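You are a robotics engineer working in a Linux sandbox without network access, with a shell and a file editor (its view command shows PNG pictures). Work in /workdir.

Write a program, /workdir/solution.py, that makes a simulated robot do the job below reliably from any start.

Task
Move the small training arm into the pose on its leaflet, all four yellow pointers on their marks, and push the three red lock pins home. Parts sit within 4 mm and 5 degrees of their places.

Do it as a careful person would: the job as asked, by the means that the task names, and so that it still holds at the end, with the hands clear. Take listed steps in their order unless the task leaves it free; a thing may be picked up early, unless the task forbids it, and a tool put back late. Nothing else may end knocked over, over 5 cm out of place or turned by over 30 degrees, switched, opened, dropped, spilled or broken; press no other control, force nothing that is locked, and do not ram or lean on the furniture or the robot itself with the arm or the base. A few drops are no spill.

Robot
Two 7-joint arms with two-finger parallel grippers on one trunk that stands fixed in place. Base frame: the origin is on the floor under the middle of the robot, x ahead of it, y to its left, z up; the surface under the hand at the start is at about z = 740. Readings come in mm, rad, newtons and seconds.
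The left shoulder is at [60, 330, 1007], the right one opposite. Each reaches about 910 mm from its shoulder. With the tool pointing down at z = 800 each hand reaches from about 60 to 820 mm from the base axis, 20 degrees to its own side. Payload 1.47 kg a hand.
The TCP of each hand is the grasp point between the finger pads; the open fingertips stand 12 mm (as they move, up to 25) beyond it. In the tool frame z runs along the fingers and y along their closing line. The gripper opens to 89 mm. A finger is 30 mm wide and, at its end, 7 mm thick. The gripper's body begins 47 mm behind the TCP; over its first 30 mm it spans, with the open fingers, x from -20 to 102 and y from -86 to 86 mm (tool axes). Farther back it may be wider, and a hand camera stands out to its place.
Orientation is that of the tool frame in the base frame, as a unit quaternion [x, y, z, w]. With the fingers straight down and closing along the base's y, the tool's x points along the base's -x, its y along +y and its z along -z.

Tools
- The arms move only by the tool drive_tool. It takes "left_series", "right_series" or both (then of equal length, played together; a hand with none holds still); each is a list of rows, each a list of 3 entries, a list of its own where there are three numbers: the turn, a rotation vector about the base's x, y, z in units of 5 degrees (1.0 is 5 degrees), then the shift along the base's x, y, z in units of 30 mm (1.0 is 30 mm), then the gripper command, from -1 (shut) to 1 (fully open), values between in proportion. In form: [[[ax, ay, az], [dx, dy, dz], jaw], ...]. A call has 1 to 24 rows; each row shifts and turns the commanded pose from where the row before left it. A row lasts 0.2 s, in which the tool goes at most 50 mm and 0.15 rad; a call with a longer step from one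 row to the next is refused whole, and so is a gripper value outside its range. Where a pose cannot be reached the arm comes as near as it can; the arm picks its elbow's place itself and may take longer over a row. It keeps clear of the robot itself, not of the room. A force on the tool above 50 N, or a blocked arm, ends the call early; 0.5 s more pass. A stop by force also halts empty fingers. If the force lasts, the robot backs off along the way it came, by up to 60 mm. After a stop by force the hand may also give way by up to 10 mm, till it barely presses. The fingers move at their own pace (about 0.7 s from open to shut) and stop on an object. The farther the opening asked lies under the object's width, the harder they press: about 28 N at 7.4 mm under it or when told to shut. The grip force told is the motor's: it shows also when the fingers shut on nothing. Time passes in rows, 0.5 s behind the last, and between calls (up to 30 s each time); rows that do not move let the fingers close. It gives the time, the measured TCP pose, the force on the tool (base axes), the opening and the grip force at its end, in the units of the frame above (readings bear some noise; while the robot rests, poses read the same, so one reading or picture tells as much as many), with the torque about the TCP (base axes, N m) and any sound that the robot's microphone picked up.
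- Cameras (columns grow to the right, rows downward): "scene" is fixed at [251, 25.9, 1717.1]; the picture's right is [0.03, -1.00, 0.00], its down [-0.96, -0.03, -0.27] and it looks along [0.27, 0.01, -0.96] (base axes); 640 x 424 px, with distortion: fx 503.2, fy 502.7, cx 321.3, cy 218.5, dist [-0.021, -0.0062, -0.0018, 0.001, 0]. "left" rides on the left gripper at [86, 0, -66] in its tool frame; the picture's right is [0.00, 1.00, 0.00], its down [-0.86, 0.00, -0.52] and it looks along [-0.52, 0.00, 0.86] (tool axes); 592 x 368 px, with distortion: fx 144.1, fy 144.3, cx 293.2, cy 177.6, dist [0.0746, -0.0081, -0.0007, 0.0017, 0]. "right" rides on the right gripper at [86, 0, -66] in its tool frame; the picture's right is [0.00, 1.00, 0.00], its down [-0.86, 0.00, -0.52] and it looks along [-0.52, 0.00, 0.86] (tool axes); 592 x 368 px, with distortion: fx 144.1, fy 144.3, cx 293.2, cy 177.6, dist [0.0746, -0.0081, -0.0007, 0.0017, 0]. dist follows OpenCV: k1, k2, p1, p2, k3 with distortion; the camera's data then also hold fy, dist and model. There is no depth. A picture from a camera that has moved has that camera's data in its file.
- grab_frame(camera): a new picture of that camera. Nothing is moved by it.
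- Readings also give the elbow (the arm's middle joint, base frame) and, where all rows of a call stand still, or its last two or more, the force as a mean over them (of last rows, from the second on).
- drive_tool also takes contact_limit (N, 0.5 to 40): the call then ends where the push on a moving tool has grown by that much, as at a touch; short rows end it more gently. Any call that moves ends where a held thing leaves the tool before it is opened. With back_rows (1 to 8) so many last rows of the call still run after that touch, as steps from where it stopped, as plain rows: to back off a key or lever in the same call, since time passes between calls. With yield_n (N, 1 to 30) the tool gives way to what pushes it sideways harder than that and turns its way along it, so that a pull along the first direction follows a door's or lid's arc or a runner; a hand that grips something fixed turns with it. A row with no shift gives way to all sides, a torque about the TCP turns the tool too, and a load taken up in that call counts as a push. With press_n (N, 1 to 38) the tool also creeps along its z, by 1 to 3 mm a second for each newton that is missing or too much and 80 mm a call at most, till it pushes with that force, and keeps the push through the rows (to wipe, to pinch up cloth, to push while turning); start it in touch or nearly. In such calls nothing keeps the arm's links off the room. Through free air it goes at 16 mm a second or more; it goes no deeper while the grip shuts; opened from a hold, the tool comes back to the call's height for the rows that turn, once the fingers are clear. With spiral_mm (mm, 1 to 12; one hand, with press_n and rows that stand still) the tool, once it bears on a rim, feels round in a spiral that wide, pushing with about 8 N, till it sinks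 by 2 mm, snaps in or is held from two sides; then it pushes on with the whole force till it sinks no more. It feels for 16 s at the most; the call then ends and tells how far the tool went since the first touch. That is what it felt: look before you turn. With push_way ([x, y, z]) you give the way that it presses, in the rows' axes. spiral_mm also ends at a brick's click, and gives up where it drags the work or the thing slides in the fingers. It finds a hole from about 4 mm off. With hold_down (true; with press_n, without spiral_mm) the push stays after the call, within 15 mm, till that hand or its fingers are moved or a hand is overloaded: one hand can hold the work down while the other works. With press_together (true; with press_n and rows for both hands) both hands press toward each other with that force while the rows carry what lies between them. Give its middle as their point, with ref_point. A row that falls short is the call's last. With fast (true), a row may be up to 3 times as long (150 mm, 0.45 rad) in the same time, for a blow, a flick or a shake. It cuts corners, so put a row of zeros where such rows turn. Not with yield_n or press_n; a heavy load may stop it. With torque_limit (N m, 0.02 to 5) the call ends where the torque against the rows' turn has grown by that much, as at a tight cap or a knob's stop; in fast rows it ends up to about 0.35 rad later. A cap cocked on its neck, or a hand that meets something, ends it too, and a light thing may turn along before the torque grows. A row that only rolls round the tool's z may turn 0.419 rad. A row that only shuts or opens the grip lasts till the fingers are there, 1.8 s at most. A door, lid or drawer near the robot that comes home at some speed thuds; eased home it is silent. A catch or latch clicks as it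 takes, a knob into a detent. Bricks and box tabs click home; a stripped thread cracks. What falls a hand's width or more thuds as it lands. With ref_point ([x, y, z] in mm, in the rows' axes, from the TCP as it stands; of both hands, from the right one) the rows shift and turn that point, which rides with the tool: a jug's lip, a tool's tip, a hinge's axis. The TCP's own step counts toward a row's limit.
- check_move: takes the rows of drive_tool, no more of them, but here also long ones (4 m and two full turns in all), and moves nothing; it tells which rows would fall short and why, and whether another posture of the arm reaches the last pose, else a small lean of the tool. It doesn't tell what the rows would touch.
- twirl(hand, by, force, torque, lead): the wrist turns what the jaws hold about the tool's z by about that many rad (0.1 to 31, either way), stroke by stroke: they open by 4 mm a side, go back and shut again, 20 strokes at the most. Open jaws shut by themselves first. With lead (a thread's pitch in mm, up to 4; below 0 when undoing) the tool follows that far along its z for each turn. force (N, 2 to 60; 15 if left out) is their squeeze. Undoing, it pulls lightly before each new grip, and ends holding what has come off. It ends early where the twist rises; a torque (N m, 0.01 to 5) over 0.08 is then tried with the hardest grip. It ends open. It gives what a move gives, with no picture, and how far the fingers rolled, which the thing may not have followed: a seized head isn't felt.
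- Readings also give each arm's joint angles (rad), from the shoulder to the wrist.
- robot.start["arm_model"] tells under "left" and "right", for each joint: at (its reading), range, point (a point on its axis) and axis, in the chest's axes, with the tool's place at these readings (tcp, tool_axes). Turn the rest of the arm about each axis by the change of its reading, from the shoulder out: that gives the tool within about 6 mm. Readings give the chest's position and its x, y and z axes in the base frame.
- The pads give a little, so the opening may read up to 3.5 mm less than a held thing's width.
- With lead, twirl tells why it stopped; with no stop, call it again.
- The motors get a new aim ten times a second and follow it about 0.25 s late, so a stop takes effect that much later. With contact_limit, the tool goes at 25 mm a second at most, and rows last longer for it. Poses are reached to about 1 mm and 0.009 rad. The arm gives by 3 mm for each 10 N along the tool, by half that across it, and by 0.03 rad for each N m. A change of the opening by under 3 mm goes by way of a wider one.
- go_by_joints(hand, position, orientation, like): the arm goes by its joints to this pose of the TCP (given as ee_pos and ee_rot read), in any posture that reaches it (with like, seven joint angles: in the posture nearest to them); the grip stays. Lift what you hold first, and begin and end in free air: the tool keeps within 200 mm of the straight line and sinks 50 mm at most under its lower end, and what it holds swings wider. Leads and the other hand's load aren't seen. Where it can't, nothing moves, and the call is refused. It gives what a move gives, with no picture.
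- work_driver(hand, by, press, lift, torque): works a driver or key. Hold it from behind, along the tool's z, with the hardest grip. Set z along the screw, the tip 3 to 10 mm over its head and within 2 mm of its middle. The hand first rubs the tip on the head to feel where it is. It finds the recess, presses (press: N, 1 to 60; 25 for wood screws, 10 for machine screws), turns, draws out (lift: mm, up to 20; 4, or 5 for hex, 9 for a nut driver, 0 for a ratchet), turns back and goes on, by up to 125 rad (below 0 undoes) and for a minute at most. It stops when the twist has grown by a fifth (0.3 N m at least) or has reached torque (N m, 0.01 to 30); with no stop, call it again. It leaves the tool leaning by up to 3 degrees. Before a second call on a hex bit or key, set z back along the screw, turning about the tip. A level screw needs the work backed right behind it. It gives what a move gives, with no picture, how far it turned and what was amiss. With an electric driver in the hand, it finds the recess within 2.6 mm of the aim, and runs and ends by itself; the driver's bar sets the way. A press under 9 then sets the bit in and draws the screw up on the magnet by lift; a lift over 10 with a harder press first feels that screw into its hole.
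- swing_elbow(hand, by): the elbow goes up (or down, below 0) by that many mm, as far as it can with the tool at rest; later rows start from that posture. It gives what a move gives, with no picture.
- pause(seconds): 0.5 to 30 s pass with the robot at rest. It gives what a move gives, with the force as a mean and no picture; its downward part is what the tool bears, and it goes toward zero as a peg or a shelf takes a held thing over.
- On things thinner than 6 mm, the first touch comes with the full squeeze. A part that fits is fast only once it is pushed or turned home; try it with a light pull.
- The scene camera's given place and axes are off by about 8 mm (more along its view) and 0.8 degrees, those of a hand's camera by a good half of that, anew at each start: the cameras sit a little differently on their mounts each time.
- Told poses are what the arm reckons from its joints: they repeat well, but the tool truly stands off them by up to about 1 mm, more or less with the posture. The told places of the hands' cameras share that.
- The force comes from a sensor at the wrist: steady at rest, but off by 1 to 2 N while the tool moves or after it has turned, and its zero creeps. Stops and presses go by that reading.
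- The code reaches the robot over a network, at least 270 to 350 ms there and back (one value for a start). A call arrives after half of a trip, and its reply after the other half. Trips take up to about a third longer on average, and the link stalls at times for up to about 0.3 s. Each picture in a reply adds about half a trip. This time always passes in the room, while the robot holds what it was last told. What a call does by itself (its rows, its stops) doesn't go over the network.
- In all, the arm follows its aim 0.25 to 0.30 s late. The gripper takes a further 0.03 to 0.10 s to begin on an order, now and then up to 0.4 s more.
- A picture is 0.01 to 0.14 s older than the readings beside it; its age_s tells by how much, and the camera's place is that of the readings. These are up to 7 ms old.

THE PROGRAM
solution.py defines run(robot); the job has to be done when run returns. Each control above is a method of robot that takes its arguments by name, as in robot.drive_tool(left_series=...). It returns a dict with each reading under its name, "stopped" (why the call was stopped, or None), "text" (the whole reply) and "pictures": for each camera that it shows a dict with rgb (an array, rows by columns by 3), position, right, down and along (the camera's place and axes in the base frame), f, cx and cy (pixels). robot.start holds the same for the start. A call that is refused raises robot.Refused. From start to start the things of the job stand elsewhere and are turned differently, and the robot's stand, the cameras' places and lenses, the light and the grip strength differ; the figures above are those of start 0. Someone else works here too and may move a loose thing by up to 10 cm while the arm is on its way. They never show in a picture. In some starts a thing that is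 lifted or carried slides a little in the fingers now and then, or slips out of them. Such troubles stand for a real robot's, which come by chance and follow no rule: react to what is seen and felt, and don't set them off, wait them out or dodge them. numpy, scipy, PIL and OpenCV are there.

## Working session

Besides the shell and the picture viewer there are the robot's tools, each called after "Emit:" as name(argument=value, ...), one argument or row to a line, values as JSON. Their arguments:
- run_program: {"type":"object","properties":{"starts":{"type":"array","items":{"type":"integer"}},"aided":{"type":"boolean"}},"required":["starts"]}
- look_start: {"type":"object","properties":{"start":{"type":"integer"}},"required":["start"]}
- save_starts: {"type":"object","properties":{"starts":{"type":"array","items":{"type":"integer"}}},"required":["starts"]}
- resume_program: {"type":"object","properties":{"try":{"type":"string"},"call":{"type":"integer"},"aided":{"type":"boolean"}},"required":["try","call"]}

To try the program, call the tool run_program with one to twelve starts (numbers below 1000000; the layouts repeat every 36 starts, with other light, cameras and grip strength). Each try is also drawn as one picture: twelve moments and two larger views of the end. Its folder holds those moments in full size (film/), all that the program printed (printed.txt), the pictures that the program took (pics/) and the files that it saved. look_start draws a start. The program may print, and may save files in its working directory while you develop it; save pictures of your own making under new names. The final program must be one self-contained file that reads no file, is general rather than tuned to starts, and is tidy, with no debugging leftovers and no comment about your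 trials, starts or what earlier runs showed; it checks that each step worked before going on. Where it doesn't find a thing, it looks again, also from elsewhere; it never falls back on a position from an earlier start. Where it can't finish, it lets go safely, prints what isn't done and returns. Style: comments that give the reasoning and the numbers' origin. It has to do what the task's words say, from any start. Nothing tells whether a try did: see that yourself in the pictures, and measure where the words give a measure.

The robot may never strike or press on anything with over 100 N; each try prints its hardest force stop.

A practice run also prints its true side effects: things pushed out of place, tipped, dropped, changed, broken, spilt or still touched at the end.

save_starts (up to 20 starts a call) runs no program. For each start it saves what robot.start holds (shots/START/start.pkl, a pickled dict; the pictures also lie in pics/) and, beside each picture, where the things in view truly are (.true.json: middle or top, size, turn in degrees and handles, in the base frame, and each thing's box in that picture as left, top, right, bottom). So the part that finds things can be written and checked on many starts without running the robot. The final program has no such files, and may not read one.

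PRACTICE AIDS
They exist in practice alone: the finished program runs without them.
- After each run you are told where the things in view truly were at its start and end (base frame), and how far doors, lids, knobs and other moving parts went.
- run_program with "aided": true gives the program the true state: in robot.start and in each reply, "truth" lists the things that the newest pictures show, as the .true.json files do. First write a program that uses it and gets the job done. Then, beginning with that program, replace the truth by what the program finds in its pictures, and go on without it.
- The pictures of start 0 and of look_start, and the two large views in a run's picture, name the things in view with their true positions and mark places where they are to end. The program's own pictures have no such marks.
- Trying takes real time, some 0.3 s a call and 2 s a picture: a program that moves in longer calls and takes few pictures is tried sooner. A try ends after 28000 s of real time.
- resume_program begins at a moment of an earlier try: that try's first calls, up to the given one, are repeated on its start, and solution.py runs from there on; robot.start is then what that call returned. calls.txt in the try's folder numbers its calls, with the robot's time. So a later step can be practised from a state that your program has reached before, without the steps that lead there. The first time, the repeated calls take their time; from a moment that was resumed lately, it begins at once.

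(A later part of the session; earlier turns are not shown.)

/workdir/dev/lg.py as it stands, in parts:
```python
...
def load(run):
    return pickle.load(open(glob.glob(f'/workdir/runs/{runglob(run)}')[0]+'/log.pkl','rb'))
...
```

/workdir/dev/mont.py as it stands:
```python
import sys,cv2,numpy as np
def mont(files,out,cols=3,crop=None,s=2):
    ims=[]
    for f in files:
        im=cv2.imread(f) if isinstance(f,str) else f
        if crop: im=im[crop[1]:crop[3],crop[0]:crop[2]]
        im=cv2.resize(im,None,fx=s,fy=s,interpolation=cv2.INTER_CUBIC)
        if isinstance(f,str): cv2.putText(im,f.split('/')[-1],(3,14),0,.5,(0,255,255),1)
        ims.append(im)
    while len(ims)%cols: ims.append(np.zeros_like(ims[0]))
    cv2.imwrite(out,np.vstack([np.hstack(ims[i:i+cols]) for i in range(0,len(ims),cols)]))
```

```bash
cd /workdir/dev && export OMP_NUM_THREADS=1 && cat tr.py lg.py && python tr.py 25.405 108 200 | cut -c1-170
```

```text
"calls from..to with the nearest true pin in the tool frame"
from rp import *
st,L=load(sys.argv[1]);rd=dict(st)
for i,(n,k,x) in enumerate(L):
    if n!='grab_frame': rd.update(x)
    if not int(sys.argv[2])<=i+1<=int(sys.argv[3]): continue
    side=k.get('camera') or k.get('hand') or ('left' if 'left_series' in k else 'right')
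    T=shift(*rd[side+'_ee_pos']);T[:3,:3]=Rotation.from_quat(rd[side+'_ee_rot']).as_matrix()
    P=[t for t in x.get('truth',[]) if t['name']=='lock pin'] if n=='grab_frame' else []
    p=min(P,key=lambda t:np.linalg.norm(t['centre']-T[:3,3]),default=None)
    print(i+1,n[:5],side[0],len(k.get(side+'_series',[])),{a[:4]:b for a,b in k.items() if a in('contact_limit','press_n')} or '',T[:3,3],'w',rd[side+'_gripper_width'],rd[side+'_finger_force'],np.array(rd[side+'_ft_force']),(x['stopped'] or '')[:50],*([p['centre'],p['yaw'],p['tilt'],local(T,p['centre'])] if p else []))
import sys,glob,pickle
from mont import *
def runglob(r):
    r=str(r).split('.');return '%03d_start%s'%(int(r[0]),r[1] if r[1:] else '*')
def load(run):
    return pickle.load(open(glob.glob(f'/workdir/runs/{runglob(run)}')[0]+'/log.pkl','rb'))
if __name__=='__main__':
    st,L=load(sys.argv[1]);ims=[]
    for i in range(int(sys.argv[2]),min(len(L),int(sys.argv[3]))):
        if L[i][0]=='grab_frame':
            im=np.ascontiguousarray(list(L[i][2]['pictures'].values())[0]['rgb'][:330,:592,::-1]);cv2.putText(im,str(i+1),(3,14),0,.5,(0,255,255),1);ims.append(im)
    mont(ims,'/tmp/a.png',3,None,1)
108 drive r 12  [ 398.8  -10.  1012.9] w 45.1 0.1 [-0.6 -0.1 -0.4] 
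109 grab_ r 0  [ 398.8  -10.  1012.9] w 45.1 0.1 [-0.6 -0.1 -0.4]  [453.0, -70.0, 748.0] -150.0 90 [ -4.53 101.67 257.59]
110 drive r 5  [385.4 -48.  854.1] w 45.1 0.0 [-0.6 -0.1 -0.3] 
111 grab_ r 0  [385.4 -48.  854.1] w 45.1 0.0 [-0.6 -0.1 -0.3]  [453.0, -70.0, 748.0] -150.0 90 [ 56.89   5.62 114.21]
112 drive r 22  [438.5 -44.4 841.2] w 32.4 0.1 [-1.3  0.3 -0.1] 
113 grab_ r 0  [438.5 -44.4 841.2] w 32.4 0.1 [-1.3  0.3 -0.1]  [453.0, -70.0, 748.0] -150.0 90 [-4.66 -0.32 97.62]
114 drive r 2 {'cont': 6} [445.8 -56.2 791.9] w 32.4 0.0 [ 0.1 -0.3  0.1] 
115 grab_ r 0  [445.8 -56.2 791.9] w 32.4 0.0 [ 0.1 -0.3  0.1]  [453.0, -70.0, 748.0] -150.0 90 [-3.73 -0.47 46.43]
116 drive r 1 {'cont': 6} [446.6 -56.  782.5] w 32.4 0.0 [-1.1  0.1  3.6] 
117 drive r 10 {'cont': 3} [446.8 -56.2 782.5] w 32.4 0.0 [-0.4 -0.7  1. ] stopped in row 3 (right hand): the force on the to
118 drive r 1  [446.7 -56.2 782.6] w 32.4 0.1 [-0.2 -0.6  0.7] 
119 drive r 5  [436.8 -45.7 841.3] w 32.4 0.1 [0.2 0.  0. ] 
120 drive r 14  [ 535.9 -336.4  858.2] w 32.4 0.0 [ 1.  -0.3  0. ] 
121 grab_ r 0  [ 535.9 -336.4  858.2] w 32.4 0.0 [ 1.  -0.3  0. ]  [453.0, -70.0, 748.0] -150.0 90 [ 201.92 -174.26  137.28]
122 drive r 24  [ 559.4 -285.  1030. ] w 32.4 0.1 [ 0.7 -0.2 -0.4] 
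123 drive r 16  [ 536.5 -251.6 1004.1] w 32.4 0.1 [-0.9  0.  -0.8] 
124 grab_ r 0  [ 536.5 -251.6 1004.1] w 32.4 0.1 [-0.9  0.  -0.8]  [453.0, -70.0, 748.0] -150.0 90 [298.06 -47.9  120.01]
125 drive r 3  [ 565.9 -162.  1065.7] w 32.4 0.1 [-0.5 -0.1 -0.9] 
126 grab_ r 0  [ 565.9 -162.  1065.7] w 32.4 0.1 [-0.5 -0.1 -0.9]  [453.0, -70.0, 748.0] -150.0 90 [ 298.58 -148.47  104.63]
127 drive r 24  [ 396.2  -10.5 1013.2] w 32.4 0.0 [0.7 0.1 0.3] 
128 grab_ r 0  [ 396.2  -10.5 1013.2] w 32.4 0.0 [0.7 0.1 0.3]  [453.0, -70.0, 748.0] -150.0 90 [ -1.85  96.96 260.18]
129 drive r 11  [443.9 -21.6 867.5] w 32.4 0.1 [ 0.1 -0.1 -0.1] 
130 grab_ r 0  [443.9 -21.6 867.5] w 32.4 0.1 [ 0.1 -0.1 -0.1]  [481.0, -37.0, 748.0] -91.0 90 [ 15.6  -24.31 122.72]
131 drive r 7  [446.5 -60.6 840.3] w 32.4 0.1 [ 0.4  0.2 -0.1] 
132 grab_ r 0  [446.5 -60.6 840.3] w 32.4 0.1 [ 0.4  0.2 -0.1]  [453.0, -70.0, 748.0] -150.0 90 [11.56 -0.89 92.28]
133 drive r 2 {'cont': 6} [446.6 -62.6 790. ] w 32.4 0.1 [ 0.1 -0.3  0.4] 
134 grab_ r 0  [446.6 -62.6 790. ] w 32.4 0.1 [ 0.1 -0.3  0.4]  [453.0, -70.0, 748.0] -150.0 90 [ 9.69 -2.09 41.97]
135 drive r 1 {'cont': 6} [447.2 -62.7 779.8] w 32.4 0.0 [-0.3 -0.4  1.6] 
136 drive r 10 {'cont': 3} [447.4 -62.4 779.9] w 31.9 0.0 [-1.1 -0.4  1.2] stopped in row 3 (right hand): the force on the to
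137 drive r 1  [447.7 -62.4 779.9] w 31.9 0.0 [-1.  -0.2  1. ] 
138 drive r 5  [446.7 -60.8 839.5] w 32.4 0.1 [-0.2 -0.1 -0.7] 
139 drive r 8  [ 542.1 -236.7  893.6] w 32.4 0.1 [-0.3  1.1 -0.5] 
140 grab_ r 0  [ 542.1 -236.7  893.6] w 32.4 0.1 [-0.3  1.1 -0.5]  [453.0, -70.0, 748.0] -150.0 90 [-109.8   160.85  137.83]
141 drive r 22  [ 499.6 -259.1  949.6] w 32.4 0.0 [ 0.2  0.3 -0.3] 
142 grab_ r 0  [ 499.6 -259.1  949.6] w 32.4 0.0 [ 0.2  0.3 -0.3]  [453.0, -70.0, 748.0] -150.0 90 [  22.71 -252.11  120.41]
143 drive r 3  [ 532.9 -176.  1002.8] w 32.4 0.1 [-0.2  0.6 -0.1] 
144 grab_ r 0  [ 532.9 -176.  1002.8] w 32.4 0.1 [-0.2  0.6 -0.1]  [453.0, -70.0, 748.0] -150.0 90 [ -72.83 -257.96  103.43]
145 drive r 15  [ 397.5  -10.9 1012.6] w 32.4 0.1 [ 0.  -0.3 -0.5] 
146 grab_ r 0  [ 397.5  -10.9 1012.6] w 32.4 0.1 [ 0.  -0.3 -0.5]  [453.0, -70.0, 748.0] -150.0 90 [ -2.88  98.61 258.56]
147 drive r 11  [444.9 -20.7 866.2] w 32.4 0.1 [-0.3  0.2 -0.5] 
148 grab_ r 0  [444.9 -20.7 866.2] w 32.4 0.1 [-0.3  0.2 -0.5]  [481.0, -37.0, 748.0] -90.0 90 [ 16.66 -23.21 121.34]
149 drive r 8  [438.6 -44.9 841.4] w 32.4 0.1 [-0.2  0.5 -0.2] 
150 grab_ r 0  [438.6 -44.9 841.4] w 32.4 0.1 [-0.2  0.5 -0.2]  [453.0, -70.0, 748.0] -150.0 90 [ 3.83  0.46 97.7 ]
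151 drive r 2 {'cont': 6} [443.2 -53.8 792.7] w 32.4 0.0 [0.8 0.3 0.2] 
152 grab_ r 0  [443.2 -53.8 792.7] w 32.4 0.0 [0.8 0.3 0.2]  [453.0, -70.0, 748.0] -150.0 90 [ 6.74 -0.25 48.07]
153 drive r 1 {'cont': 6} [444.5 -56.6 782.6] w 31.9 0.1 [-1.  -0.9  2.8] 
154 drive r 10 {'cont': 3} [444.9 -56.4 782.7] w 31.9 0.0 [-1.1 -0.3  1.3] stopped in row 3 (right hand): the force on the to
155 drive r 1  [444.4 -57.1 782.7] w 32.4 0.1 [ 0.1 -0.2 -0.3] 
156 drive r 5  [438.5 -45.5 841.6] w 32.4 0.0 [-0.1 -0.1 -0.4] 
157 drive r 9  [ 542.7 -237.7  893.7] w 32.4 0.1 [ 0.2  0.  -0.4] 
158 grab_ r 0  [ 542.7 -237.7  893.7] w 32.4 0.1 [ 0.2  0.  -0.4]  [453.0, -70.0, 748.0] -150.0 90 [-111.59  160.3   138.75]
159 drive r 24  [ 545.4 -269.1 1003.1] w 32.4 0.1 [-0.1 -0.5 -0.3] 
160 drive r 9  [ 537.5 -252.8 1004.1] w 32.4 0.1 [-0.5 -0.3 -0.4] 
161 grab_ r 0  [ 537.5 -252.8 1004.1] w 32.4 0.1 [-0.5 -0.3 -0.4]  [453.0, -70.0, 748.0] -150.0 90 [299.51 -47.42 119.1 ]
162 drive r 3  [ 567.2 -162.3 1066.7] w 32.4 0.0 [-0.8  0.2 -0.3] 
163 grab_ r 0  [ 567.2 -162.3 1066.7] w 32.4 0.0 [-0.8  0.2 -0.3]  [453.0, -70.0, 748.0] -150.0 90 [ 299.54 -151.    102.99]
164 drive r 6  [ 416.   -26.1 1021.2] w 32.4 0.0 [-0.5 -0.2 -1. ] 
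165 grab_ r 0  [ 416.   -26.1 1021.2] w 32.4 0.0 [-0.5 -0.2 -1. ]  [453.0, -70.0, 748.0] -150.0 90 [  20.07 -102.17  259.02]
166 drive r 10  [471.9 -94.2 867.3] w 32.4 0.1 [-0.7  0.4 -0.6] 
167 grab_ r 0  [471.9 -94.2 867.3] w 32.4 0.1 [-0.7  0.4 -0.6]  [453.0, -70.0, 748.0] -150.0 90 [ 41.57  -5.   115.86]
168 drive r 5  [448.6 -63.8 839.1] w 32.4 0.1 [-0.6 -0.2 -0.5] 
169 grab_ r 0  [448.6 -63.8 839.1] w 32.4 0.1 [-0.6 -0.2 -0.5]  [453.0, -70.0, 748.0] -150.0 90 [-7.94 -0.17 91.07]
170 drive r 2 {'cont': 6} [447.9 -63.3 789.5] w 32.4 0.2 [ 0.3 -0.4 -0.2] 
171 grab_ r 0  [447.9 -63.3 789.5] w 32.4 0.2 [ 0.3 -0.4 -0.2]  [453.0, -70.0, 748.0] -150.0 90 [-8.37  0.82 41.5 ]
172 drive r 1 {'cont': 6} [449.  -63.6 779. ] w 32.4 0.1 [0.  0.4 0.7] 
173 drive r 10 {'cont': 3} [449.  -63.7 779. ] w 32.4 0.0 [-0.7 -0.1  1.1] stopped in row 2 (right hand): the force on the to
174 drive r 1  [449.2 -63.8 779. ] w 32.4 0.0 [-0.5 -0.2  0.8] 
175 drive r 5  [448.1 -61.5 839.9] w 32.4 0.1 [-0.5  0.5 -0.4] 
176 drive r 24  [491.8 -76.2 998.4] w 32.4 0.0 [ 0.1 -0.2 -0.1] 
177 drive r 7  [ 542.5 -235.4  893.8] w 32.4 0.1 [0.3 0.3 0.4] 
178 grab_ r 0  [ 542.5 -235.4  893.8] w 32.4 0.1 [0.3 0.3 0.4]  [453.0, -70.0, 748.0] -150.0 90 [-107.46  161.69  137.59]
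179 drive r 5  [ 517.1 -178.5 1003.1] w 32.4 0.1 [-0.1 -0.1 -0.4] 
180 grab_ r 0  [ 517.1 -178.5 1003.1] w 32.4 0.1 [-0.1 -0.1 -0.4]  [453.0, -70.0, 748.0] -150.0 90 [ 52.99 252.27 120.46]
181 drive r 3  [ 531.7  -88.1 1066.2] w 32.4 0.2 [-0.2 -0.3 -0.2] 
182 grab_ r 0  [ 531.7  -88.1 1066.2] w 32.4 0.2 [-0.2 -0.3 -0.2]  [481.0, -36.0, 748.0] -90.0 90 [131.48 263.55 140.68]
183 drive r 12  [ 398.   -10.  1013.4] w 32.4 0.1 [0.2 0.1 0. ] 
184 grab_ r 0  [ 398.   -10.  1013.4] w 32.4 0.1 [0.2 0.1 0. ]  [453.0, -70.0, 748.0] -150.0 90 [ -2.6   99.31 259.22]
185 drive r 5  [383.3 -46.2 855.6] w 32.4 0.1 [ 0.5 -0.1  0.3] 
186 grab_ r 0  [383.3 -46.2 855.6] w 32.4 0.1 [ 0.5 -0.1  0.3]  [453.0, -70.0, 748.0] -150.0 90 [ 59.03   5.93 116.12]
187 drive r 20  [455.1 -75.7 840.9] w 32.4 0.0 [-0.2 -0.1 -0.1] 
188 grab_ r 0  [455.1 -75.7 840.9] w 32.4 0.0 [-0.2 -0.1 -0.1]  [453.0, -70.0, 748.0] -150.0 90 [-18.07   1.28  91.32]
189 drive r 2 {'cont': 6} [450.  -68.  792.9] w 32.4 0.0 [-0.5  0.6 -0.4] 
190 grab_ r 0  [450.  -68.  792.9] w 32.4 0.0 [-0.5  0.6 -0.4]  [453.0, -70.0, 748.0] -150.0 90 [-14.91   1.56  42.48]
191 drive r 1 {'cont': 6} [450.2 -67.2 781.9] w 32.4 0.2 [0.2 0.  0. ] 
192 drive r 10 {'cont': 3} [450.6 -67.5 774.7] w 32.4 0.1 [-0.1 -0.2  0.7] stopped in row 6 (right hand): the force on the to
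193 drive r 1  [450.6 -67.4 774.7] w 32.4 0.1 [ 0.  -0.1  0.1] 
194 drive r 5  [456.3 -76.2 841.5] w 32.4 0.0 [-0.3 -0.1 -0.2] 
195 drive r 9  [ 537.1 -334.9  857.9] w 32.4 0.1 [ 0.2 -0.2  0.4] 
196 grab_ r 0  [ 537.1 -334.9  857.9] w 32.4 0.1 [ 0.2 -0.2  0.4]  [453.0, -70.0, 748.0] -150.0 90 [ 200.32 -174.87  136.44]
197 drive r 15  [ 481.2 -191.4  949.1] w 32.4 0.1 [ 0.5 -0.1 -0.1] 
198 grab_ r 0  [ 481.2 -191.4  949.1] w 32.4 0.1 [ 0.5 -0.1 -0.1]  [453.0, -70.0, 748.0] -150.0 90 [-202.47   26.58  119.47]
199 drive r 3  [ 501.5 -106.5 1003.6] w 32.4 0.1 [ 0.2 -0.2 -0.1] 
200 grab_ r 0  [ 501.5 -106.5 1003.6] w 32.4 0.1 [ 0.2 -0.2 -0.1]  [453.0, -70.0, 748.0] -150.0 90 [-203.42  129.13  104.71]
```

```bash
cd /workdir && cat src/c2_find.py
```

```text
# ---------------------------------------------------------------- finding things

def tint(colours, mix):
    """A mix of red, green and blue as a share of the brightness, so that shade hardly matters."""
    return colours @ np.asarray(mix, np.float32) / (colours.sum(-1) + 30)


# Each of these tells, from 0 to 1, how well colours match a material.

def yellow(colours):
    return np.clip(np.minimum(tint(colours, WARM), tint(colours, (0, 1, -1))) / 0.25, 0, 1)


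def green(colours):
    return np.clip(np.minimum(tint(colours, (-1, 1, 0)), tint(colours, (0, 1, -1))) / 0.15, 0, 1)


def orange(colours):
    return np.clip(np.minimum(tint(colours, (1, -1, 0)), 3 * tint(colours, (0, 1, -1))) / 0.2, 0, 1)


def black(colours):
    return np.clip((100 - colours.max(-1)) / 60, 0, 1)


def mat(colours):
    blue = np.minimum(tint(colours, (-1, 0, 1)), 3 * tint(colours, (0, -1, 1)))
    return np.clip((blue - 0.025) / 0.03, 0, 1)     # the mat has 0.085, grey things have 0


def paper(colours):
    return (1 - mat(colours)) * np.clip((colours.min(-1) - 70) / 40, 0, 1)


def is_red(colours):
    return (tint(colours, (1, -1, 0)) > 0.15) & (tint(colours, (1, -3, 2)) > 0.12)


def summed(views, points, measure):
    """The sum, over the views that show each point, of a measure of its colour."""
    total = 0.0
    for view in views:
        pixels = view.pixels(points)
        total = total + view.shows(pixels) * measure(view.colours(pixels))
    return total


def grid(*axes):
    return np.array(list(itertools.product(*axes)), float)


def ring(count):
    return np.array([heading(360 * i / count) for i in range(count)])


def balance_colours(views):
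    """Takes a camera's cast out of its views, by the bare mat before the robot. Gives the gains."""
    spots = grid(range(380, 600, 10), range(-300, 150, 10), [TABLE])
    seen = [view.colours(view.pixels(spots))[view.shows(view.pixels(spots))] for view in views]
    gains = MAT_COLOUR / np.median(np.vstack(seen), axis=0)
    for view in views:
        view.rgb *= gains
    return gains


def find_mount(views):
    """How a hand camera truly sits, from where it sees its own black fingers. Gives a Fit."""
    fingers, view = views[0].gripper, views[0].with_fingers()
    # What stays dark while the hand moves is the gripper.
    view.rgb = np.max([each.rgb for each in views], axis=0)

    def model(error):
        view.mount(error)
        return fingers

    trace = Trace(view, model(np.zeros(6)), [], 1)

    def contrast(error):
        pixels = view.pixels(trace.points(model(error)))
        inner, outer = (view.colours(pixels + by * trace.across) @ LIGHT for by in (-2.5, 2.5))
        return np.sum(np.minimum(outer, 100) - np.minimum(inner, 100))

    shifts = range(-12, 13, 2)
    guess = max(grid(shifts, shifts, range(-12, 13, 4), [0], [0], [0]), key=contrast)
    # The task gives half a degree for the mount's turn; its shift is left to the picture.
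    return Fit([view], model, guess, np.diag([5, 5, 5, 0.5, 0.5, 0.5]) ** 2, 3)


def dial_places(views):
    """Where the dial may stand, the likeliest first: circles with a full rim and no mat inside."""
    middles = grid(range(400, 900, 6), range(-550, 350, 6), [TABLE + 46])
    score = 0.0
    for view in views:
        inner, outer = (view.pixels(middles[:, None] + radius * ring(24)) for radius in (92, 109))
        colours, shown = view.colours(inner), view.shows(inner)
        rim = view.shows(outer) * np.clip((colours - view.colours(outer)) @ GREY / 20, -1, 1)
        score = score + np.sum(shown * (rim - mat(colours)), 1)
    for _ in range(12):
        best = middles[score.argmax()]
        yield best[:2]
        score[np.linalg.norm(middles - best, axis=1) < 10] = -np.inf


def find_angles(views, stand):
    """Rough joint angles: those that put the coloured parts on their colours."""
    def score(frames, link, spots, measure):
        points = np.array([place(frame[link], spots) for frame in frames])
        return summed(views, points, measure).mean(-1)

    tried = [np.arange(low, high + 1, 4) for low, high in JOINT_RANGES]
    frames = [link_frames(stand, [angle, 0, 0, 0]) for angle in tried[0]]
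    pointer = grid((60, 70, 80), (-8, 0, 8), [57])
    first = tried[0][score(frames, TURNTABLE, pointer, yellow).argmax()]
    pairs = grid(tried[1], tried[2])
    frames = [link_frames(stand, [first, *pair, 0]) for pair in pairs]
    claws = [place(turn(z=angle), grid((32, 42, 60), (-5, 5), (-8, 8))) for angle in tried[3]]
    links = (score(frames, FOREARM, 29 * ring(8), black) + score(frames, CLAW, 19 * ring(8), black)
             + score(frames, FOREARM, grid((45, 55, 65), [9], (-6, 6)), green))
    total = links[:, None] + score(frames, CLAW, claws, orange)
    pair, last = np.unravel_index(total.argmax(), total.shape)
    return np.array([first, *pairs[pair], tried[3][last]])


def best_white(views, frames, inside, outside):
    """The frame in which the spots inside are white while their partners outside are mat."""
    inner, outer = (np.array([place(frame, spots) for frame in frames])
                    for spots in (inside, outside))
    return frames[(summed(views, inner, paper) * summed(views, outer, mat)).sum(1).argmax()]


def find_leaflet(views, stand):
    """The leaflet with the space behind it: first the line of its foot, then its left end."""
    along = range(-100, 120, 10)
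    feet = [shift(stand[0] + back, stand[1] + 200, TABLE) @ turn(z=yaw)
            for back, yaw in grid(range(30, 240, 3), range(-24, 25, 2))]
    foot = best_white(views, feet, grid((4, 50), along, [0]), grid((-4, -12), along, [0]))
    ends = [foot @ shift(y=y) @ turn(y=LEAFLET_LEAN) for y in range(0, 330, 4)]
    heights = range(0, 50, 5)
    end = best_white(views, ends, grid([0], (-4, -30), heights), grid([0], (4, 10), heights))
    return Solid(end, (0, 400), (-LEAFLET_WIDTH, 10), (-100, LEAFLET_HEIGHT))


def find_rack(views, stand):
    """The pins' empty rack, a white bar that is screwed to the bench left of the training arm."""
    tops = [shift(stand[0] + x, stand[1] + y, TABLE + RACK_HEIGHT)
            for x, y in grid(range(-200, 20, 3), range(180, 420, 4))]
    rim = np.vstack([grid((-1, 1), evenly(10), [0]), grid(evenly(3), (-1, 1), [0])])
    # Its front is white too, so the mat is sought farther off on that side.
    top = best_white(views, tops, rim * [10, 61, 0], rim * [28, 86, 0] - [9, 0, 0])
    return Solid(top, (-14, 14), (-66, 66), (-RACK_HEIGHT, 0))


def find_fixtures(views, stand):
    """What stands round the training arm. The bench's fixed fittings count as keep-out spaces."""
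    bench = shift(stand[0], stand[1], TABLE)
    boards = bench @ shift(150) @ turn(y=20)
    return [find_leaflet(views, stand), find_rack(views, stand),
            Solid(bench, (70, 400), (-600, -165), (0, 75)),         # the motor trainer
            Solid(boards, (0, 300), (-700, -140), (0, 400)),        # its board
            Solid(boards, (0, 300), (550, 1500), (0, 400)),         # the kits' boards
            Solid(bench, (320, 900), (-700, 1500), (0, 2000)),      # the room's back wall
            Solid(bench, (-1500, 900), (-1200, -635), (0, 2000))]   # its side wall


def red_patches(view):
    """The pixels of each patch in the pins' red. The claw's orange has more green than blue."""
    labels, count = ndimage.label(is_red(cv2.GaussianBlur(view.rgb, (0, 0), 0.6)))
    sizes = np.bincount(labels.ravel())
    return [labels == label for label in range(1, count + 1) if sizes[label] >= 8]


def overlap(a, b):
    return np.count_nonzero(a & b) / max(np.count_nonzero(a | b), 1)


def lying_pin(middle, yaw):
    """The frame of a pin whose head has this middle."""
    return shift(*middle) @ turn(z=yaw) @ shift(HEAD_LENGTH / 2)


def loose_heads(view, arm):
    """The middles of what may be pins' heads on the table or the dial, each with its red patch."""
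    seated = ndimage.binary_dilation(view.silhouette(arm.pins()), iterations=4)
    heads = []
    for patch in red_patches(view):
        pixel = np.array(ndimage.center_of_mass(patch)[::-1])
        for radius, height in SURFACES:
            middle = view.on_level(pixel, TABLE + height + HEAD_RADIUS)
            if np.linalg.norm(middle[:2] - arm.stand[:2]) < radius:
                break
        size = patch.sum() / max(view.silhouette([pin_head(lying_pin(middle, 0))]).sum(), 1)
        # The motor trainer's lead at the right is red too, and so are kits left of the mat.
        ahead, left = middle[:2] - arm.stand[:2]
        foreign = (ahead > -240 and left < -240) or left > 520
        if 0.2 < size < 2.2 and not foreign and not (patch & seated).any():
            heads.append((middle, patch))
    return heads


def on_bench(view, middle):
    """Whether a head lies on the dial or amid mat, unlike a print or a part on the next table."""
    around = view.pixels(middle + 35 * ring(16))
    around = around[view.shows(around)]
    return middle[2] > TABLE + DIAL_HEIGHT or mat(view.colours(around)).sum() > 0.35 * len(around)


def shank_ridge(view, pin):
    """How plainly this pin's shank shows: as a thin line, lighter and less blue than both sides."""
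    points = place(pin, grid(range(4, 18), (-5.5, 0, 5.5), [0])).reshape(-1, 3, 3)
    pixels = view.pixels(points)
    seen = view.shows(pixels[:, 1]) & ~view.hidden(points[:, 1] - 4 * pin[:3, 0], [pin_head(pin)])
    colours = view.colours(pixels[seen])
    # Green against blue is blind to the red that the head bleeds into its surroundings.
    steel = 600 * tint(colours, (0, 1, -1)) + 40 * np.log(colours.sum(-1) + 30)
    return (steel[:, 1:2] - steel[:, ::2]).min(1).sum() / max(seen.sum(), 4)


def study_pin(view, arm, near):
    """The frame of the pin that lies near a point, or None, and whether its shank was seen."""
    heads = [head for head in loose_heads(view, arm) if np.linalg.norm(head[0] - near) < 35]
    if not heads:
        return None, False
    middle, patch = min(heads, key=lambda head: np.linalg.norm(head[0] - near))

    def model(numbers):
        return [pin_head(lying_pin([*numbers[:2], middle[2]], numbers[2]))]

    def likeness(numbers):
        return overlap(view.silhouette(model(numbers)), patch)

    guess = max(grid(middle[:1], middle[1:2], range(0, 180, 6)), key=likeness)
    x, y, yaw = Fit([view], model, guess, np.diag([3, 3, 8]) ** 2, 4, arm.solids()).numbers
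    if likeness([x, y, yaw]) < 0.6:
        return None, False
    middle = x, y, middle[2]
    ridge, turned = max((shank_ridge(view, lying_pin(middle, yaw + by)), by)
                        for end in (0, 180) for by in range(end - 8, end + 9, 2))
    plain = ridge > 8               # a shank scores about 25, the mat behind the head under 4
    return lying_pin(middle, yaw + plain * turned), plain


def seated_depth(views, seat):
    """How deep a pin sits in a bush: 0 when home, less when it stands out, None with no pin."""
    def model(numbers):
        return [pin_head(seat @ shift(*numbers))]

    def redness(numbers):
        covered = [view.rgb[view.silhouette(model(numbers)) & ~view.silhouette(view.gripper)]
                   for view in views]
        return sum(is_red(colours).sum() for colours in covered) / max(sum(map(len, covered)), 1)

    guess = max(grid(range(-18, 3, 2), [0], [0]), key=redness)
    if redness(guess) < 0.35:
        return None
    return Fit(views, model, guess, np.diag([3, 0.3, 0.3]) ** 2, 3).numbers[0]


class TrainingArm:
    """Where the training arm stands and how it is bent, kept up to date from the right camera.

    The camera's mount is fitted along with it, so every view from a new side betters both.
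    """

    ON_EDGES = 0.5      # a right fit has two thirds of its outline on edges, a wrong one a third

    def __init__(self, views, mount):
        self.depths = {}            # of the pins that are in their bushes, by the joint's name
        self.angles, self.mount = np.zeros(4), mount.numbers
        # The search for the dial has steps of 6 mm, and the task allows 5 degrees of yaw.
        self.doubt = block_diag(np.diag([8, 8, 0, 5, 0, 0, 0, 0]) ** 2, mount.doubt)
        for middle in dial_places([view.mount(self.mount) for view in views]):
            self.stand = np.array([*middle, 0, 0])
            if self.read_afresh(views):
                return
        raise Trouble("the training arm is not in sight")

    def read_afresh(self, views):
        """Finds the joints' angles without counting on what they were. Gives False if it cannot."""
        before = self.angles, self.doubt
        self.angles = find_angles([view.mount(self.mount) for view in views], self.stand)
        self.doubt = self.doubt + np.diag([0] * 4 + [6, 8, 10, 20] + [0] * 6) ** 2
        if self.refine(views, 14):
            return True
        self.angles, self.doubt = before
        return False

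    def update(self, views, hiders=()):
        """Takes in new views. Edges are sought farther off only if they are not where they were."""
        return self.refine(views, 4, hiders) or self.refine(views, 12, hiders)

    def refine(self, views, reach, hiders=()):
        """Gives False, and changes nothing, if the views do not show the arm within reach (mm)."""
        def model(numbers):
            for view in views:
                view.mount(numbers[8:])
            return arm_solids(numbers[:4], numbers[4:8])

        # Told poses are off by a millimetre or two, each posture its own way, which looks as if the
        # stand had moved; and any joint may have given a little since the last look.
        drift = [reach / 6] * 3 + [0.03, 0.5, 0.7, 0.7, 1.5] + [0.01] * 6
        doubt = self.doubt + np.diag(drift) ** 2
        fit = Fit(views, model, np.r_[self.stand, self.angles, self.mount], doubt, reach,
                  [*self.pins(), *hiders])
        if fit.share() < self.ON_EDGES:
            return False
        self.stand, self.angles, self.mount = np.split(fit.numbers, [4, 8])
        self.doubt = fit.doubt
        return True

    def turned(self, joint, angle):
        """Notes that a joint was turned to about this angle."""
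        self.angles[joint] = angle
        self.doubt[4 + joint, 4 + joint] += 3.0 ** 2

    def frame(self, link, joint=0, angle=None):
        """A link's frame, as it is or as it would be with one joint at another angle."""
        angles = self.angles.copy()
        if angle is not None:
            angles[joint] = angle
        return link_frames(self.stand, angles)[link]

    def seat(self, name):
        link, seat = SEATS[name]
        return self.frame(link) @ seat

    def pins(self):
        return [pin_head(self.seat(name) @ shift(depth)) for name, depth in self.depths.items()]

    def solids(self, before_link=CLAW + 1):
        links = [part[0] for part in ARM_PARTS.values()]
        return [solid for solid, link in zip(arm_solids(self.stand, self.angles), links)
                if link < before_link] + self.pins()
```

```bash
cd /workdir/dev && export OMP_NUM_THREADS=1 && python lg.py 25.405 108 135 && cat ../runs/025_start405/printed.txt | cut -c1-150 | head -90; python - <<'E'
from rp import *
st,L=load('25.405')
for i,(n,k,x) in enumerate(L):
    if n=='grab_frame' and i in range(0,260):
        P=[(t['centre'],t['yaw']) for t in x.get('truth',[]) if t['name']=='lock pin']
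        if i<40 or i%5==0 or 100<i<120: print(i+1,P)
E
```

```text
Setback: the fingers came down on something
Setback: the fingers came down on something
Setback: the fingers came down on something
Setback: the fingers came down on something
Setback: the fingers came down on something
Done.
2 [([652.0, 127.0, 748.0], 125.0), ([376.0, 148.0, 748.0], 8.0), ([554.0, -35.0, 748.0], 52.0)]
4 [([652.0, 127.0, 748.0], 125.0), ([376.0, 148.0, 748.0], 8.0), ([554.0, -35.0, 748.0], 52.0)]
6 [([652.0, 127.0, 748.0], 125.0), ([376.0, 148.0, 748.0], 8.0), ([554.0, -35.0, 748.0], 52.0)]
8 [([652.0, 127.0, 748.0], 125.0), ([376.0, 148.0, 748.0], 8.0), ([554.0, -35.0, 748.0], 52.0)]
10 [([652.0, 127.0, 748.0], 125.0), ([376.0, 148.0, 748.0], 8.0), ([554.0, -35.0, 748.0], 52.0)]
12 [([652.0, 127.0, 748.0], 125.0), ([376.0, 148.0, 748.0], 8.0), ([554.0, -35.0, 748.0], 52.0)]
14 [([652.0, 127.0, 748.0], 125.0), ([376.0, 148.0, 748.0], 8.0), ([554.0, -35.0, 748.0], 52.0)]
17 [([652.0, 127.0, 748.0], 125.0), ([376.0, 148.0, 748.0], 8.0), ([554.0, -35.0, 748.0], 52.0)]
19 [([652.0, 127.0, 748.0], 125.0), ([376.0, 148.0, 748.0], 8.0), ([554.0, -35.0, 748.0], 52.0)]
21 [([652.0, 127.0, 748.0], 125.0), ([376.0, 148.0, 748.0], 8.0), ([554.0, -35.0, 748.0], 52.0)]
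27 [([652.0, 127.0, 748.0], 125.0), ([376.0, 148.0, 748.0], 8.0), ([564.0, -23.0, 821.0], 51.0)]
35 [([652.0, 127.0, 748.0], 125.0), ([376.0, 148.0, 748.0], 8.0), ([453.0, -70.0, 748.0], -150.0)]
37 [([652.0, 127.0, 748.0], 125.0), ([376.0, 148.0, 748.0], 8.0), ([453.0, -70.0, 748.0], -150.0)]
40 [([652.0, 127.0, 748.0], 125.0), ([376.0, 148.0, 748.0], 8.0), ([453.0, -70.0, 748.0], -150.0)]
71 [([482.0, -36.0, 748.0], -90.0), ([376.0, 148.0, 748.0], 8.0), ([453.0, -70.0, 748.0], -150.0)]
81 [([482.0, -36.0, 748.0], -90.0), ([376.0, 148.0, 748.0], 8.0), ([453.0, -70.0, 748.0], -150.0)]
91 [([482.0, -36.0, 748.0], -90.0), ([376.0, 148.0, 748.0], 8.0), ([453.0, -70.0, 748.0], -150.0)]
103 [([482.0, -36.0, 748.0], -90.0), ([376.0, 148.0, 748.0], 8.0), ([453.0, -70.0, 748.0], -150.0)]
105 [([482.0, -36.0, 748.0], -90.0), ([376.0, 148.0, 748.0], 8.0), ([453.0, -70.0, 748.0], -150.0)]
107 [([482.0, -36.0, 748.0], -90.0), ([376.0, 148.0, 748.0], 8.0), ([453.0, -70.0, 748.0], -150.0)]
109 [([482.0, -36.0, 748.0], -90.0), ([376.0, 148.0, 748.0], 8.0), ([453.0, -70.0, 748.0], -150.0)]
111 [([482.0, -36.0, 748.0], -90.0), ([376.0, 148.0, 748.0], 8.0), ([453.0, -70.0, 748.0], -150.0)]
113 [([482.0, -36.0, 748.0], -90.0), ([376.0, 148.0, 748.0], 8.0), ([453.0, -70.0, 748.0], -150.0)]
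115 [([482.0, -36.0, 748.0], -90.0), ([376.0, 148.0, 748.0], 8.0), ([453.0, -70.0, 748.0], -150.0)]
121 [([481.0, -37.0, 748.0], -91.0), ([376.0, 148.0, 748.0], 8.0), ([453.0, -70.0, 748.0], -150.0)]
126 [([481.0, -37.0, 748.0], -91.0), ([376.0, 148.0, 748.0], 8.0), ([453.0, -70.0, 748.0], -150.0)]
146 [([481.0, -37.0, 748.0], -90.0), ([376.0, 148.0, 748.0], 8.0), ([453.0, -70.0, 748.0], -150.0)]
161 [([481.0, -37.0, 748.0], -90.0), ([376.0, 148.0, 748.0], 8.0), ([453.0, -70.0, 748.0], -150.0)]
171 [([481.0, -37.0, 748.0], -90.0), ([376.0, 148.0, 748.0], 8.0), ([453.0, -70.0, 748.0], -150.0)]
186 [([481.0, -36.0, 748.0], -90.0), ([376.0, 148.0, 748.0], 8.0), ([453.0, -70.0, 748.0], -150.0)]
196 [([481.0, -36.0, 748.0], -90.0), ([376.0, 148.0, 748.0], 8.0), ([453.0, -70.0, 748.0], -150.0)]
206 [([481.0, -36.0, 748.0], -90.0), ([376.0, 148.0, 748.0], 8.0), ([453.0, -70.0, 748.0], -150.0)]
231 [([479.0, -38.0, 748.0], -95.0), ([376.0, 148.0, 748.0], 8.0), ([570.0, -273.0, 866.0], 159.0)]
246 [([479.0, -38.0, 748.0], -95.0), ([376.0, 148.0, 748.0], 8.0), ([569.0, -273.0, 805.0], 161.0)]
```

View /tmp/a.png

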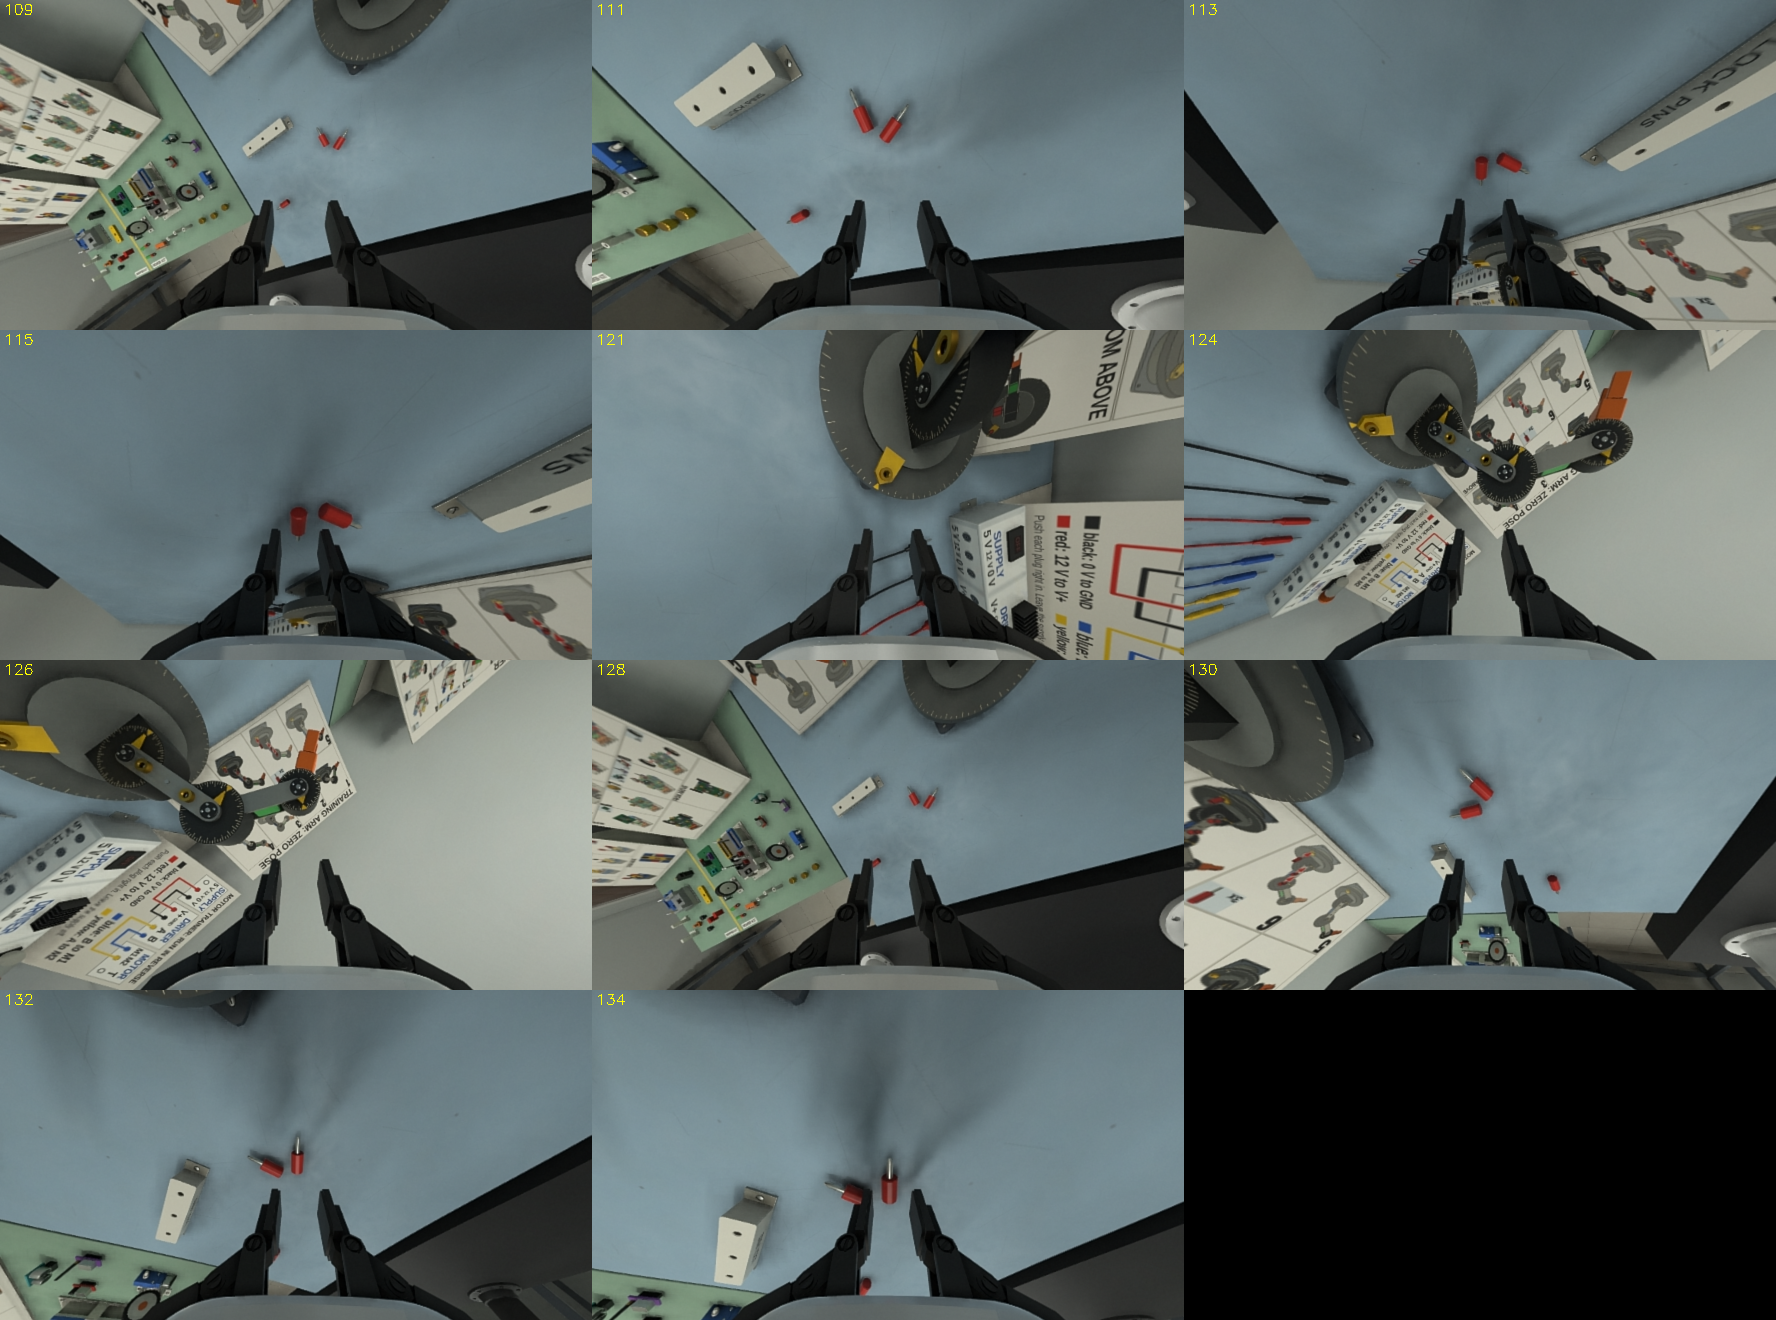

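```bash
cd /workdir/dev && export OMP_NUM_THREADS=1 && python tr.py 25.405 38 72 | cut -c1-150; cat rp.py; cat wrap.py
```

```text
38 drive r 22  [ 389.9 -380.6 1060.2] w 64.0 0.1 [-1.1  0.6 -0.2] 
39 drive l 14  [660.3 131.2 842.7] w 31.6 0.0 [-0.6  0.1  1. ] 
40 grab_ l 0  [660.3 131.2 842.7] w 31.6 0.0 [-0.6  0.1  1. ]  [652.0, 127.0, 748.0] 125.0 90 [ 9.64  1.12 94.66]
41 drive l 2 {'cont': 6} [659.3 132.  790.3] w 31.6 0.0 [ 0.1 -0.7  0.3] 
42 grab_ l 0  [659.3 132.  790.3] w 31.6 0.0 [ 0.1 -0.7  0.3]  [652.0, 127.0, 748.0] 125.0 90 [ 8.87 -0.11 42.29]
43 drive l 1 {'cont': 6} [658.7 131.3 778.9] w 31.6 0.1 [-0.3  0.2 -0.1] 
44 drive l 10 {'cont': 3} [658.5 131.8 764.8] w 31.6 0.1 [0.1 0.1 0.3] stopped in row 10 (left hand): the force on the to
45 drive l 1  [658.5 131.8 764.8] w 31.6 0.1 [-0.2  0.1 -0.1] 
46 drive l 1  [658.6 131.6 765.2] w 15.6 28.2 [ 0.1 -0.4  0.7] 
47 drive l 5  [659.  132.1 839.2] w 15.6 27.7 [ 0.1 -0.3 -0.7] 
48 grab_ r 0  [ 390.3 -380.  1060.6] w 64.0 0.1 [-1.   0.3 -0.5]  [453.0, -70.0, 748.0] -150.0 90 [-51.36 270.27 349.38]
49 drive l 20  [450.2  10.  839.8] w 15.6 28.1 [ 0.2  0.4 -0.2] 
50 drive l 2  [449.9  10.  790.4] w 0.0 22.7 [ 0.8  0.9 -0.5] 
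51 drive l 10 {'cont': 3} [449.7  10.2 790.5] w 0.0 22.9 [-0.2  0.1  0.5] stopped in row 1 (left hand): the held thing left 
52 drive l 1  [449.6  10.1 791.4] w 0.0 23.6 [-0.1 -0.4 -0.1] 
53 drive l 1  [449.6  10.1 791.4] w 31.9 0.0 [ 0.  -0.3 -0.1] 
54 drive l 2  [449.8   9.9 839.8] w 31.9 0.0 [ 0.  -0.4  0. ] 
55 drive l 15  [ 369.3  479.5 1059.6] w 31.9 0.1 [-0.5 -0.1  0.2] 
56 drive r 18  [ 398.3  -10.1 1013.5] w 64.0 0.0 [-0.3  0.  -0.2] 
57 grab_ r 0  [ 398.3  -10.1 1013.5] w 64.0 0.0 [-0.3  0.  -0.2]  [453.0, -70.0, 748.0] -150.0 90 [ -5.19 100.19 258.85]
58 drive r 17  [ 389.9 -379.9 1059.2] w 64.0 0.0 [-0.7  0.2 -0.5] 
59 drive l 11  [475.9 115.  985.9] w 31.9 0.0 [-0.5 -0.2  0.3] 
60 grab_ l 0  [475.9 115.  985.9] w 31.9 0.0 [-0.5 -0.2  0.3]  [376.0, 148.0, 748.0] 8.0 90 [ 118.08 -172.69  154.59]
61 drive r 15  [ 619.3 -302.7  863.3] w 42.0 0.0 [-0.5  0.  -0.2] 
62 grab_ r 0  [ 619.3 -302.7  863.3] w 42.0 0.0 [-0.5  0.  -0.2]  [453.0, -70.0, 748.0] -150.0 90 [-183.09  182.74  167.88]
63 drive r 2 {'cont': 6} [ 619.4 -290.1  819.9] w 42.0 0.0 [ 0.  -0.4  0. ] 
64 drive r 1  [ 619.4 -290.2  820. ] w 22.8 27.7 [ 0.9 -0.3  0.2] 
65 drive r 11  [ 572.7 -270.3  820.1] w 22.8 27.6 [ 2.4 -2.2 -0.3] 
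66 drive r 2  [ 571.8 -269.7  820.1] w 22.3 28.1 [ 2.5 -3.2 -0.3] 
67 drive r 1  [ 571.6 -267.7  819.7] w 42.4 0.1 [-0.1  0.1 -0.4] 
68 drive r 2  [ 562.7 -276.1  863.5] w 42.4 0.1 [ 0.  -0.2  0.1] 
69 grab_ r 0  [ 562.7 -276.1  863.5] w 42.4 0.1 [ 0.  -0.2  0.1]  [453.0, -70.0, 748.0] -150.0 90 [-38.71 223.2  128.58]
70 drive r 24  [ 558.  -149.8  890.7] w 45.6 0.1 [0.9 0.2 0.3] 
71 grab_ r 0  [ 558.  -149.8  890.7] w 45.6 0.1 [0.9 0.2 0.3]  [453.0, -70.0, 748.0] -150.0 90 [ -84.5  -159.77  -71.34]
72 drive r 2 {'cont': 6} [ 597.1 -167.7  876. ] w 45.6 0.0 [0.1 0.2 0.3] 
import sys,pickle,time,glob
exec(''.join(open('/workdir/src/'+f).read() for f in ['a_geom.py','b_model.py','c_vision.py','c2_find.py','d_robot.py','e_job.py']))
from lg import load,mont,runglob
np.set_printoptions(precision=2,suppress=True,linewidth=200)
def note(*a): print(*a)
class R:
    def __init__(s,st): s.start=st
def views(run):
    "index (as in notes) -> View, mounted roughly"
    st,L=load(run);rd=dict(st);H={c:Hand(R(st),c,rd) for c in('left','right')};V={}
    for c in H: H[c].gains=balance_colours([View(st['pictures'][c],H[c])])
    for i,(n,k,x) in enumerate(L):
        if n=='grab_frame':
            c=k['camera'];V[i+1]=View(x['pictures'][c],H.get(c));V[i+1].truth=x.get('truth');V[i+1].w=H[c].width()
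        else: rd.update(x)
    import re
    rows=[l for l in open(glob.glob(f'/workdir/runs/{runglob(run)}')[0]+'/notes.txt') if ' refine ' in l and 'True' in l]
    arm=TrainingArm.__new__(TrainingArm);arm.depths={}
    if rows: arm.stand,arm.angles,arm.mount=[np.array(g.split(),float) for g in re.findall(r'\[([^\]]*)\]',rows[-1])[:3]]
    else: arm.mount=find_mount([v for v in V.values() if v.side=='right'][:1]).numbers
    lm=find_mount([v for v in V.values() if v.side=='left'][:1]).numbers
    for v in V.values(): v.mount(arm.mount if v.side=='right' else lm)
    return V,arm
def job_at(run,idx):
    "an offline Job in the state after call idx"
    import sim,re
    st,L=load(run);V,arm=views(run);r=sim.Fake.__new__(sim.Fake);r.start=st;r.st=dict(st)
    for n,k,x in L[:idx]:
        if n!='grab_frame': r.st.update(x)
    r.l={h:Limb(st,h) for h in('left','right')};r.aim={h:r.l[h].forward(np.array([r.st[h+'_joint angles']]))[0][0] for h in r.l}
    J=Job(r);J.right.readings.update(r.st);J.arm=arm
    rows=[l for l in open(glob.glob(f'/workdir/runs/{runglob(run)}')[0]+'/notes.txt') if re.match(r" *\d+ \d+ ",l) and int(l.split()[1])<=idx]
    arm.stand,arm.angles,arm.mount=[np.array(g.split(),float) for g in re.findall(r'\[([^\]]*)\]',[l for l in rows if ' refine ' in l][-1])[:3]]
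    arm.depths=eval(([l for l in rows if ' measure {' in l] or ['measure {}'])[-1].split('measure')[1])
    for h in(J.left,J.right):
        h.aim=r.aim[h.side];q=np.array([x for n,k,x in L[:list(V)[1]] if n!='grab_frame'][-1][h.side+'_joint angles']);h.unwound=h.limb.forward(q[None])[0][0],q
    J.fixtures=find_fixtures(list(V.values())[:3],arm.stand)
    return J,V


# ======== development wrapper ========
import pickle, time, traceback
np.set_printoptions(precision=1, suppress=True, linewidth=200)
_LOG, _T = [], [0]
def note(*a):
    with open('notes.txt', 'a') as f: print('%5.0f' % _T[0], len(_LOG), *[round(float(x), 2) if isinstance(x, (float, np.floating)) else x for x in a], file=f)
class _Spy:
    def __init__(s, r): s.r = r; s.start = r.start; s.Refused = r.Refused
    def __getattr__(s, n):
        def call(**k):
            try: x = getattr(s.r, n)(**k)
            except s.Refused as e: note('REFUSED', n, e); raise
            _LOG.append((n, k, x)); _T[0] = x.get('time_s', _T[0])
            if x['stopped'] and 'changed by as much' not in x['stopped']: note('STOP', x['stopped'][:150])
            if 'heard' in x['text']: note([l for l in x['text'].split('\n') if 'heard' in l])
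            return x
        return call
def _trace(cls, name, show):
    f = getattr(cls, name)
    def g(s, *a, **k):
        try: r = f(s, *a, **k)
        except Trouble as e: note(name, 'TROUBLE', e); raise
        note(name, *show(s, r, *a)); return r
    setattr(cls, name, g)
def _pin(p): return [] if p is None else [p[:3, 3], np.degrees(np.arctan2(p[1, 0], p[0, 0]))]
def _truth():
    n = {t['name']: t.get('now') for t in _LOG[-1][2].get('truth', [])}
    return [n.get(k) for k in ['training arm turntable', 'blue upper arm', 'green forearm', 'orange claw']] if n else ''
def _held(view, grip):
    P = [local(view.tool @ np.linalg.inv(grip), t['centre']) + [4, 0, 0] for t in _LOG[-1][2].get('truth', []) if t['name'] == 'lock pin']
    return sorted(P, key=np.linalg.norm)[:1]
def _where(j, name): return local(j.arm.seat(name), (j.right.pose() @ np.linalg.inv(INSERTING_GRIP if j.right.hold is None else j.right.hold))[:3, 3])
_share = Fit.share
def _sh(s, *a): _sh.last = _share(s, *a); return _sh.last
Fit.share = _sh
_trace(TrainingArm, 'refine', lambda s, r, v, *a: (len(v), r, _sh.last, s.stand, s.angles, s.mount, _truth()))
_trace(Job, 'turn_joint', lambda s, r, *a: a)
_trace(Job, 'find_pin', lambda s, r, *a: _pin(r))
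_trace(Job, 'pick', lambda s, r, h, p, g: (h.side, len(g), r))
_trace(Job, 'lay_down', lambda s, r, *a: _pin(r))
_trace(Job, 'insert', lambda s, r, n, *a: (n, r))
_trace(Job, 'measure', lambda s, r: ({k: round(float(v), 1) for k, v in s.arm.depths.items()},))
_trace(Hand, 'unwind', lambda s, r, *a: (s.side, r, s.posture() - s.unwound[1]))
_follow = Hand.follow
def _fo(s, w, p):
    r = _follow(s, w, p)
    if not r: note('STRAYED', s.side, s.posture(), s.aim[:3, 3])
    return r
Hand.follow = _fo
_trace(Job, 'step', lambda s, r: ())
_run = run
def run(robot):
    t = time.process_time()
    try: _run(_Spy(robot))
    finally:
        note('cpu', time.process_time() - t); pickle.dump((robot.start, _LOG), open('log.pkl', 'wb'))
```

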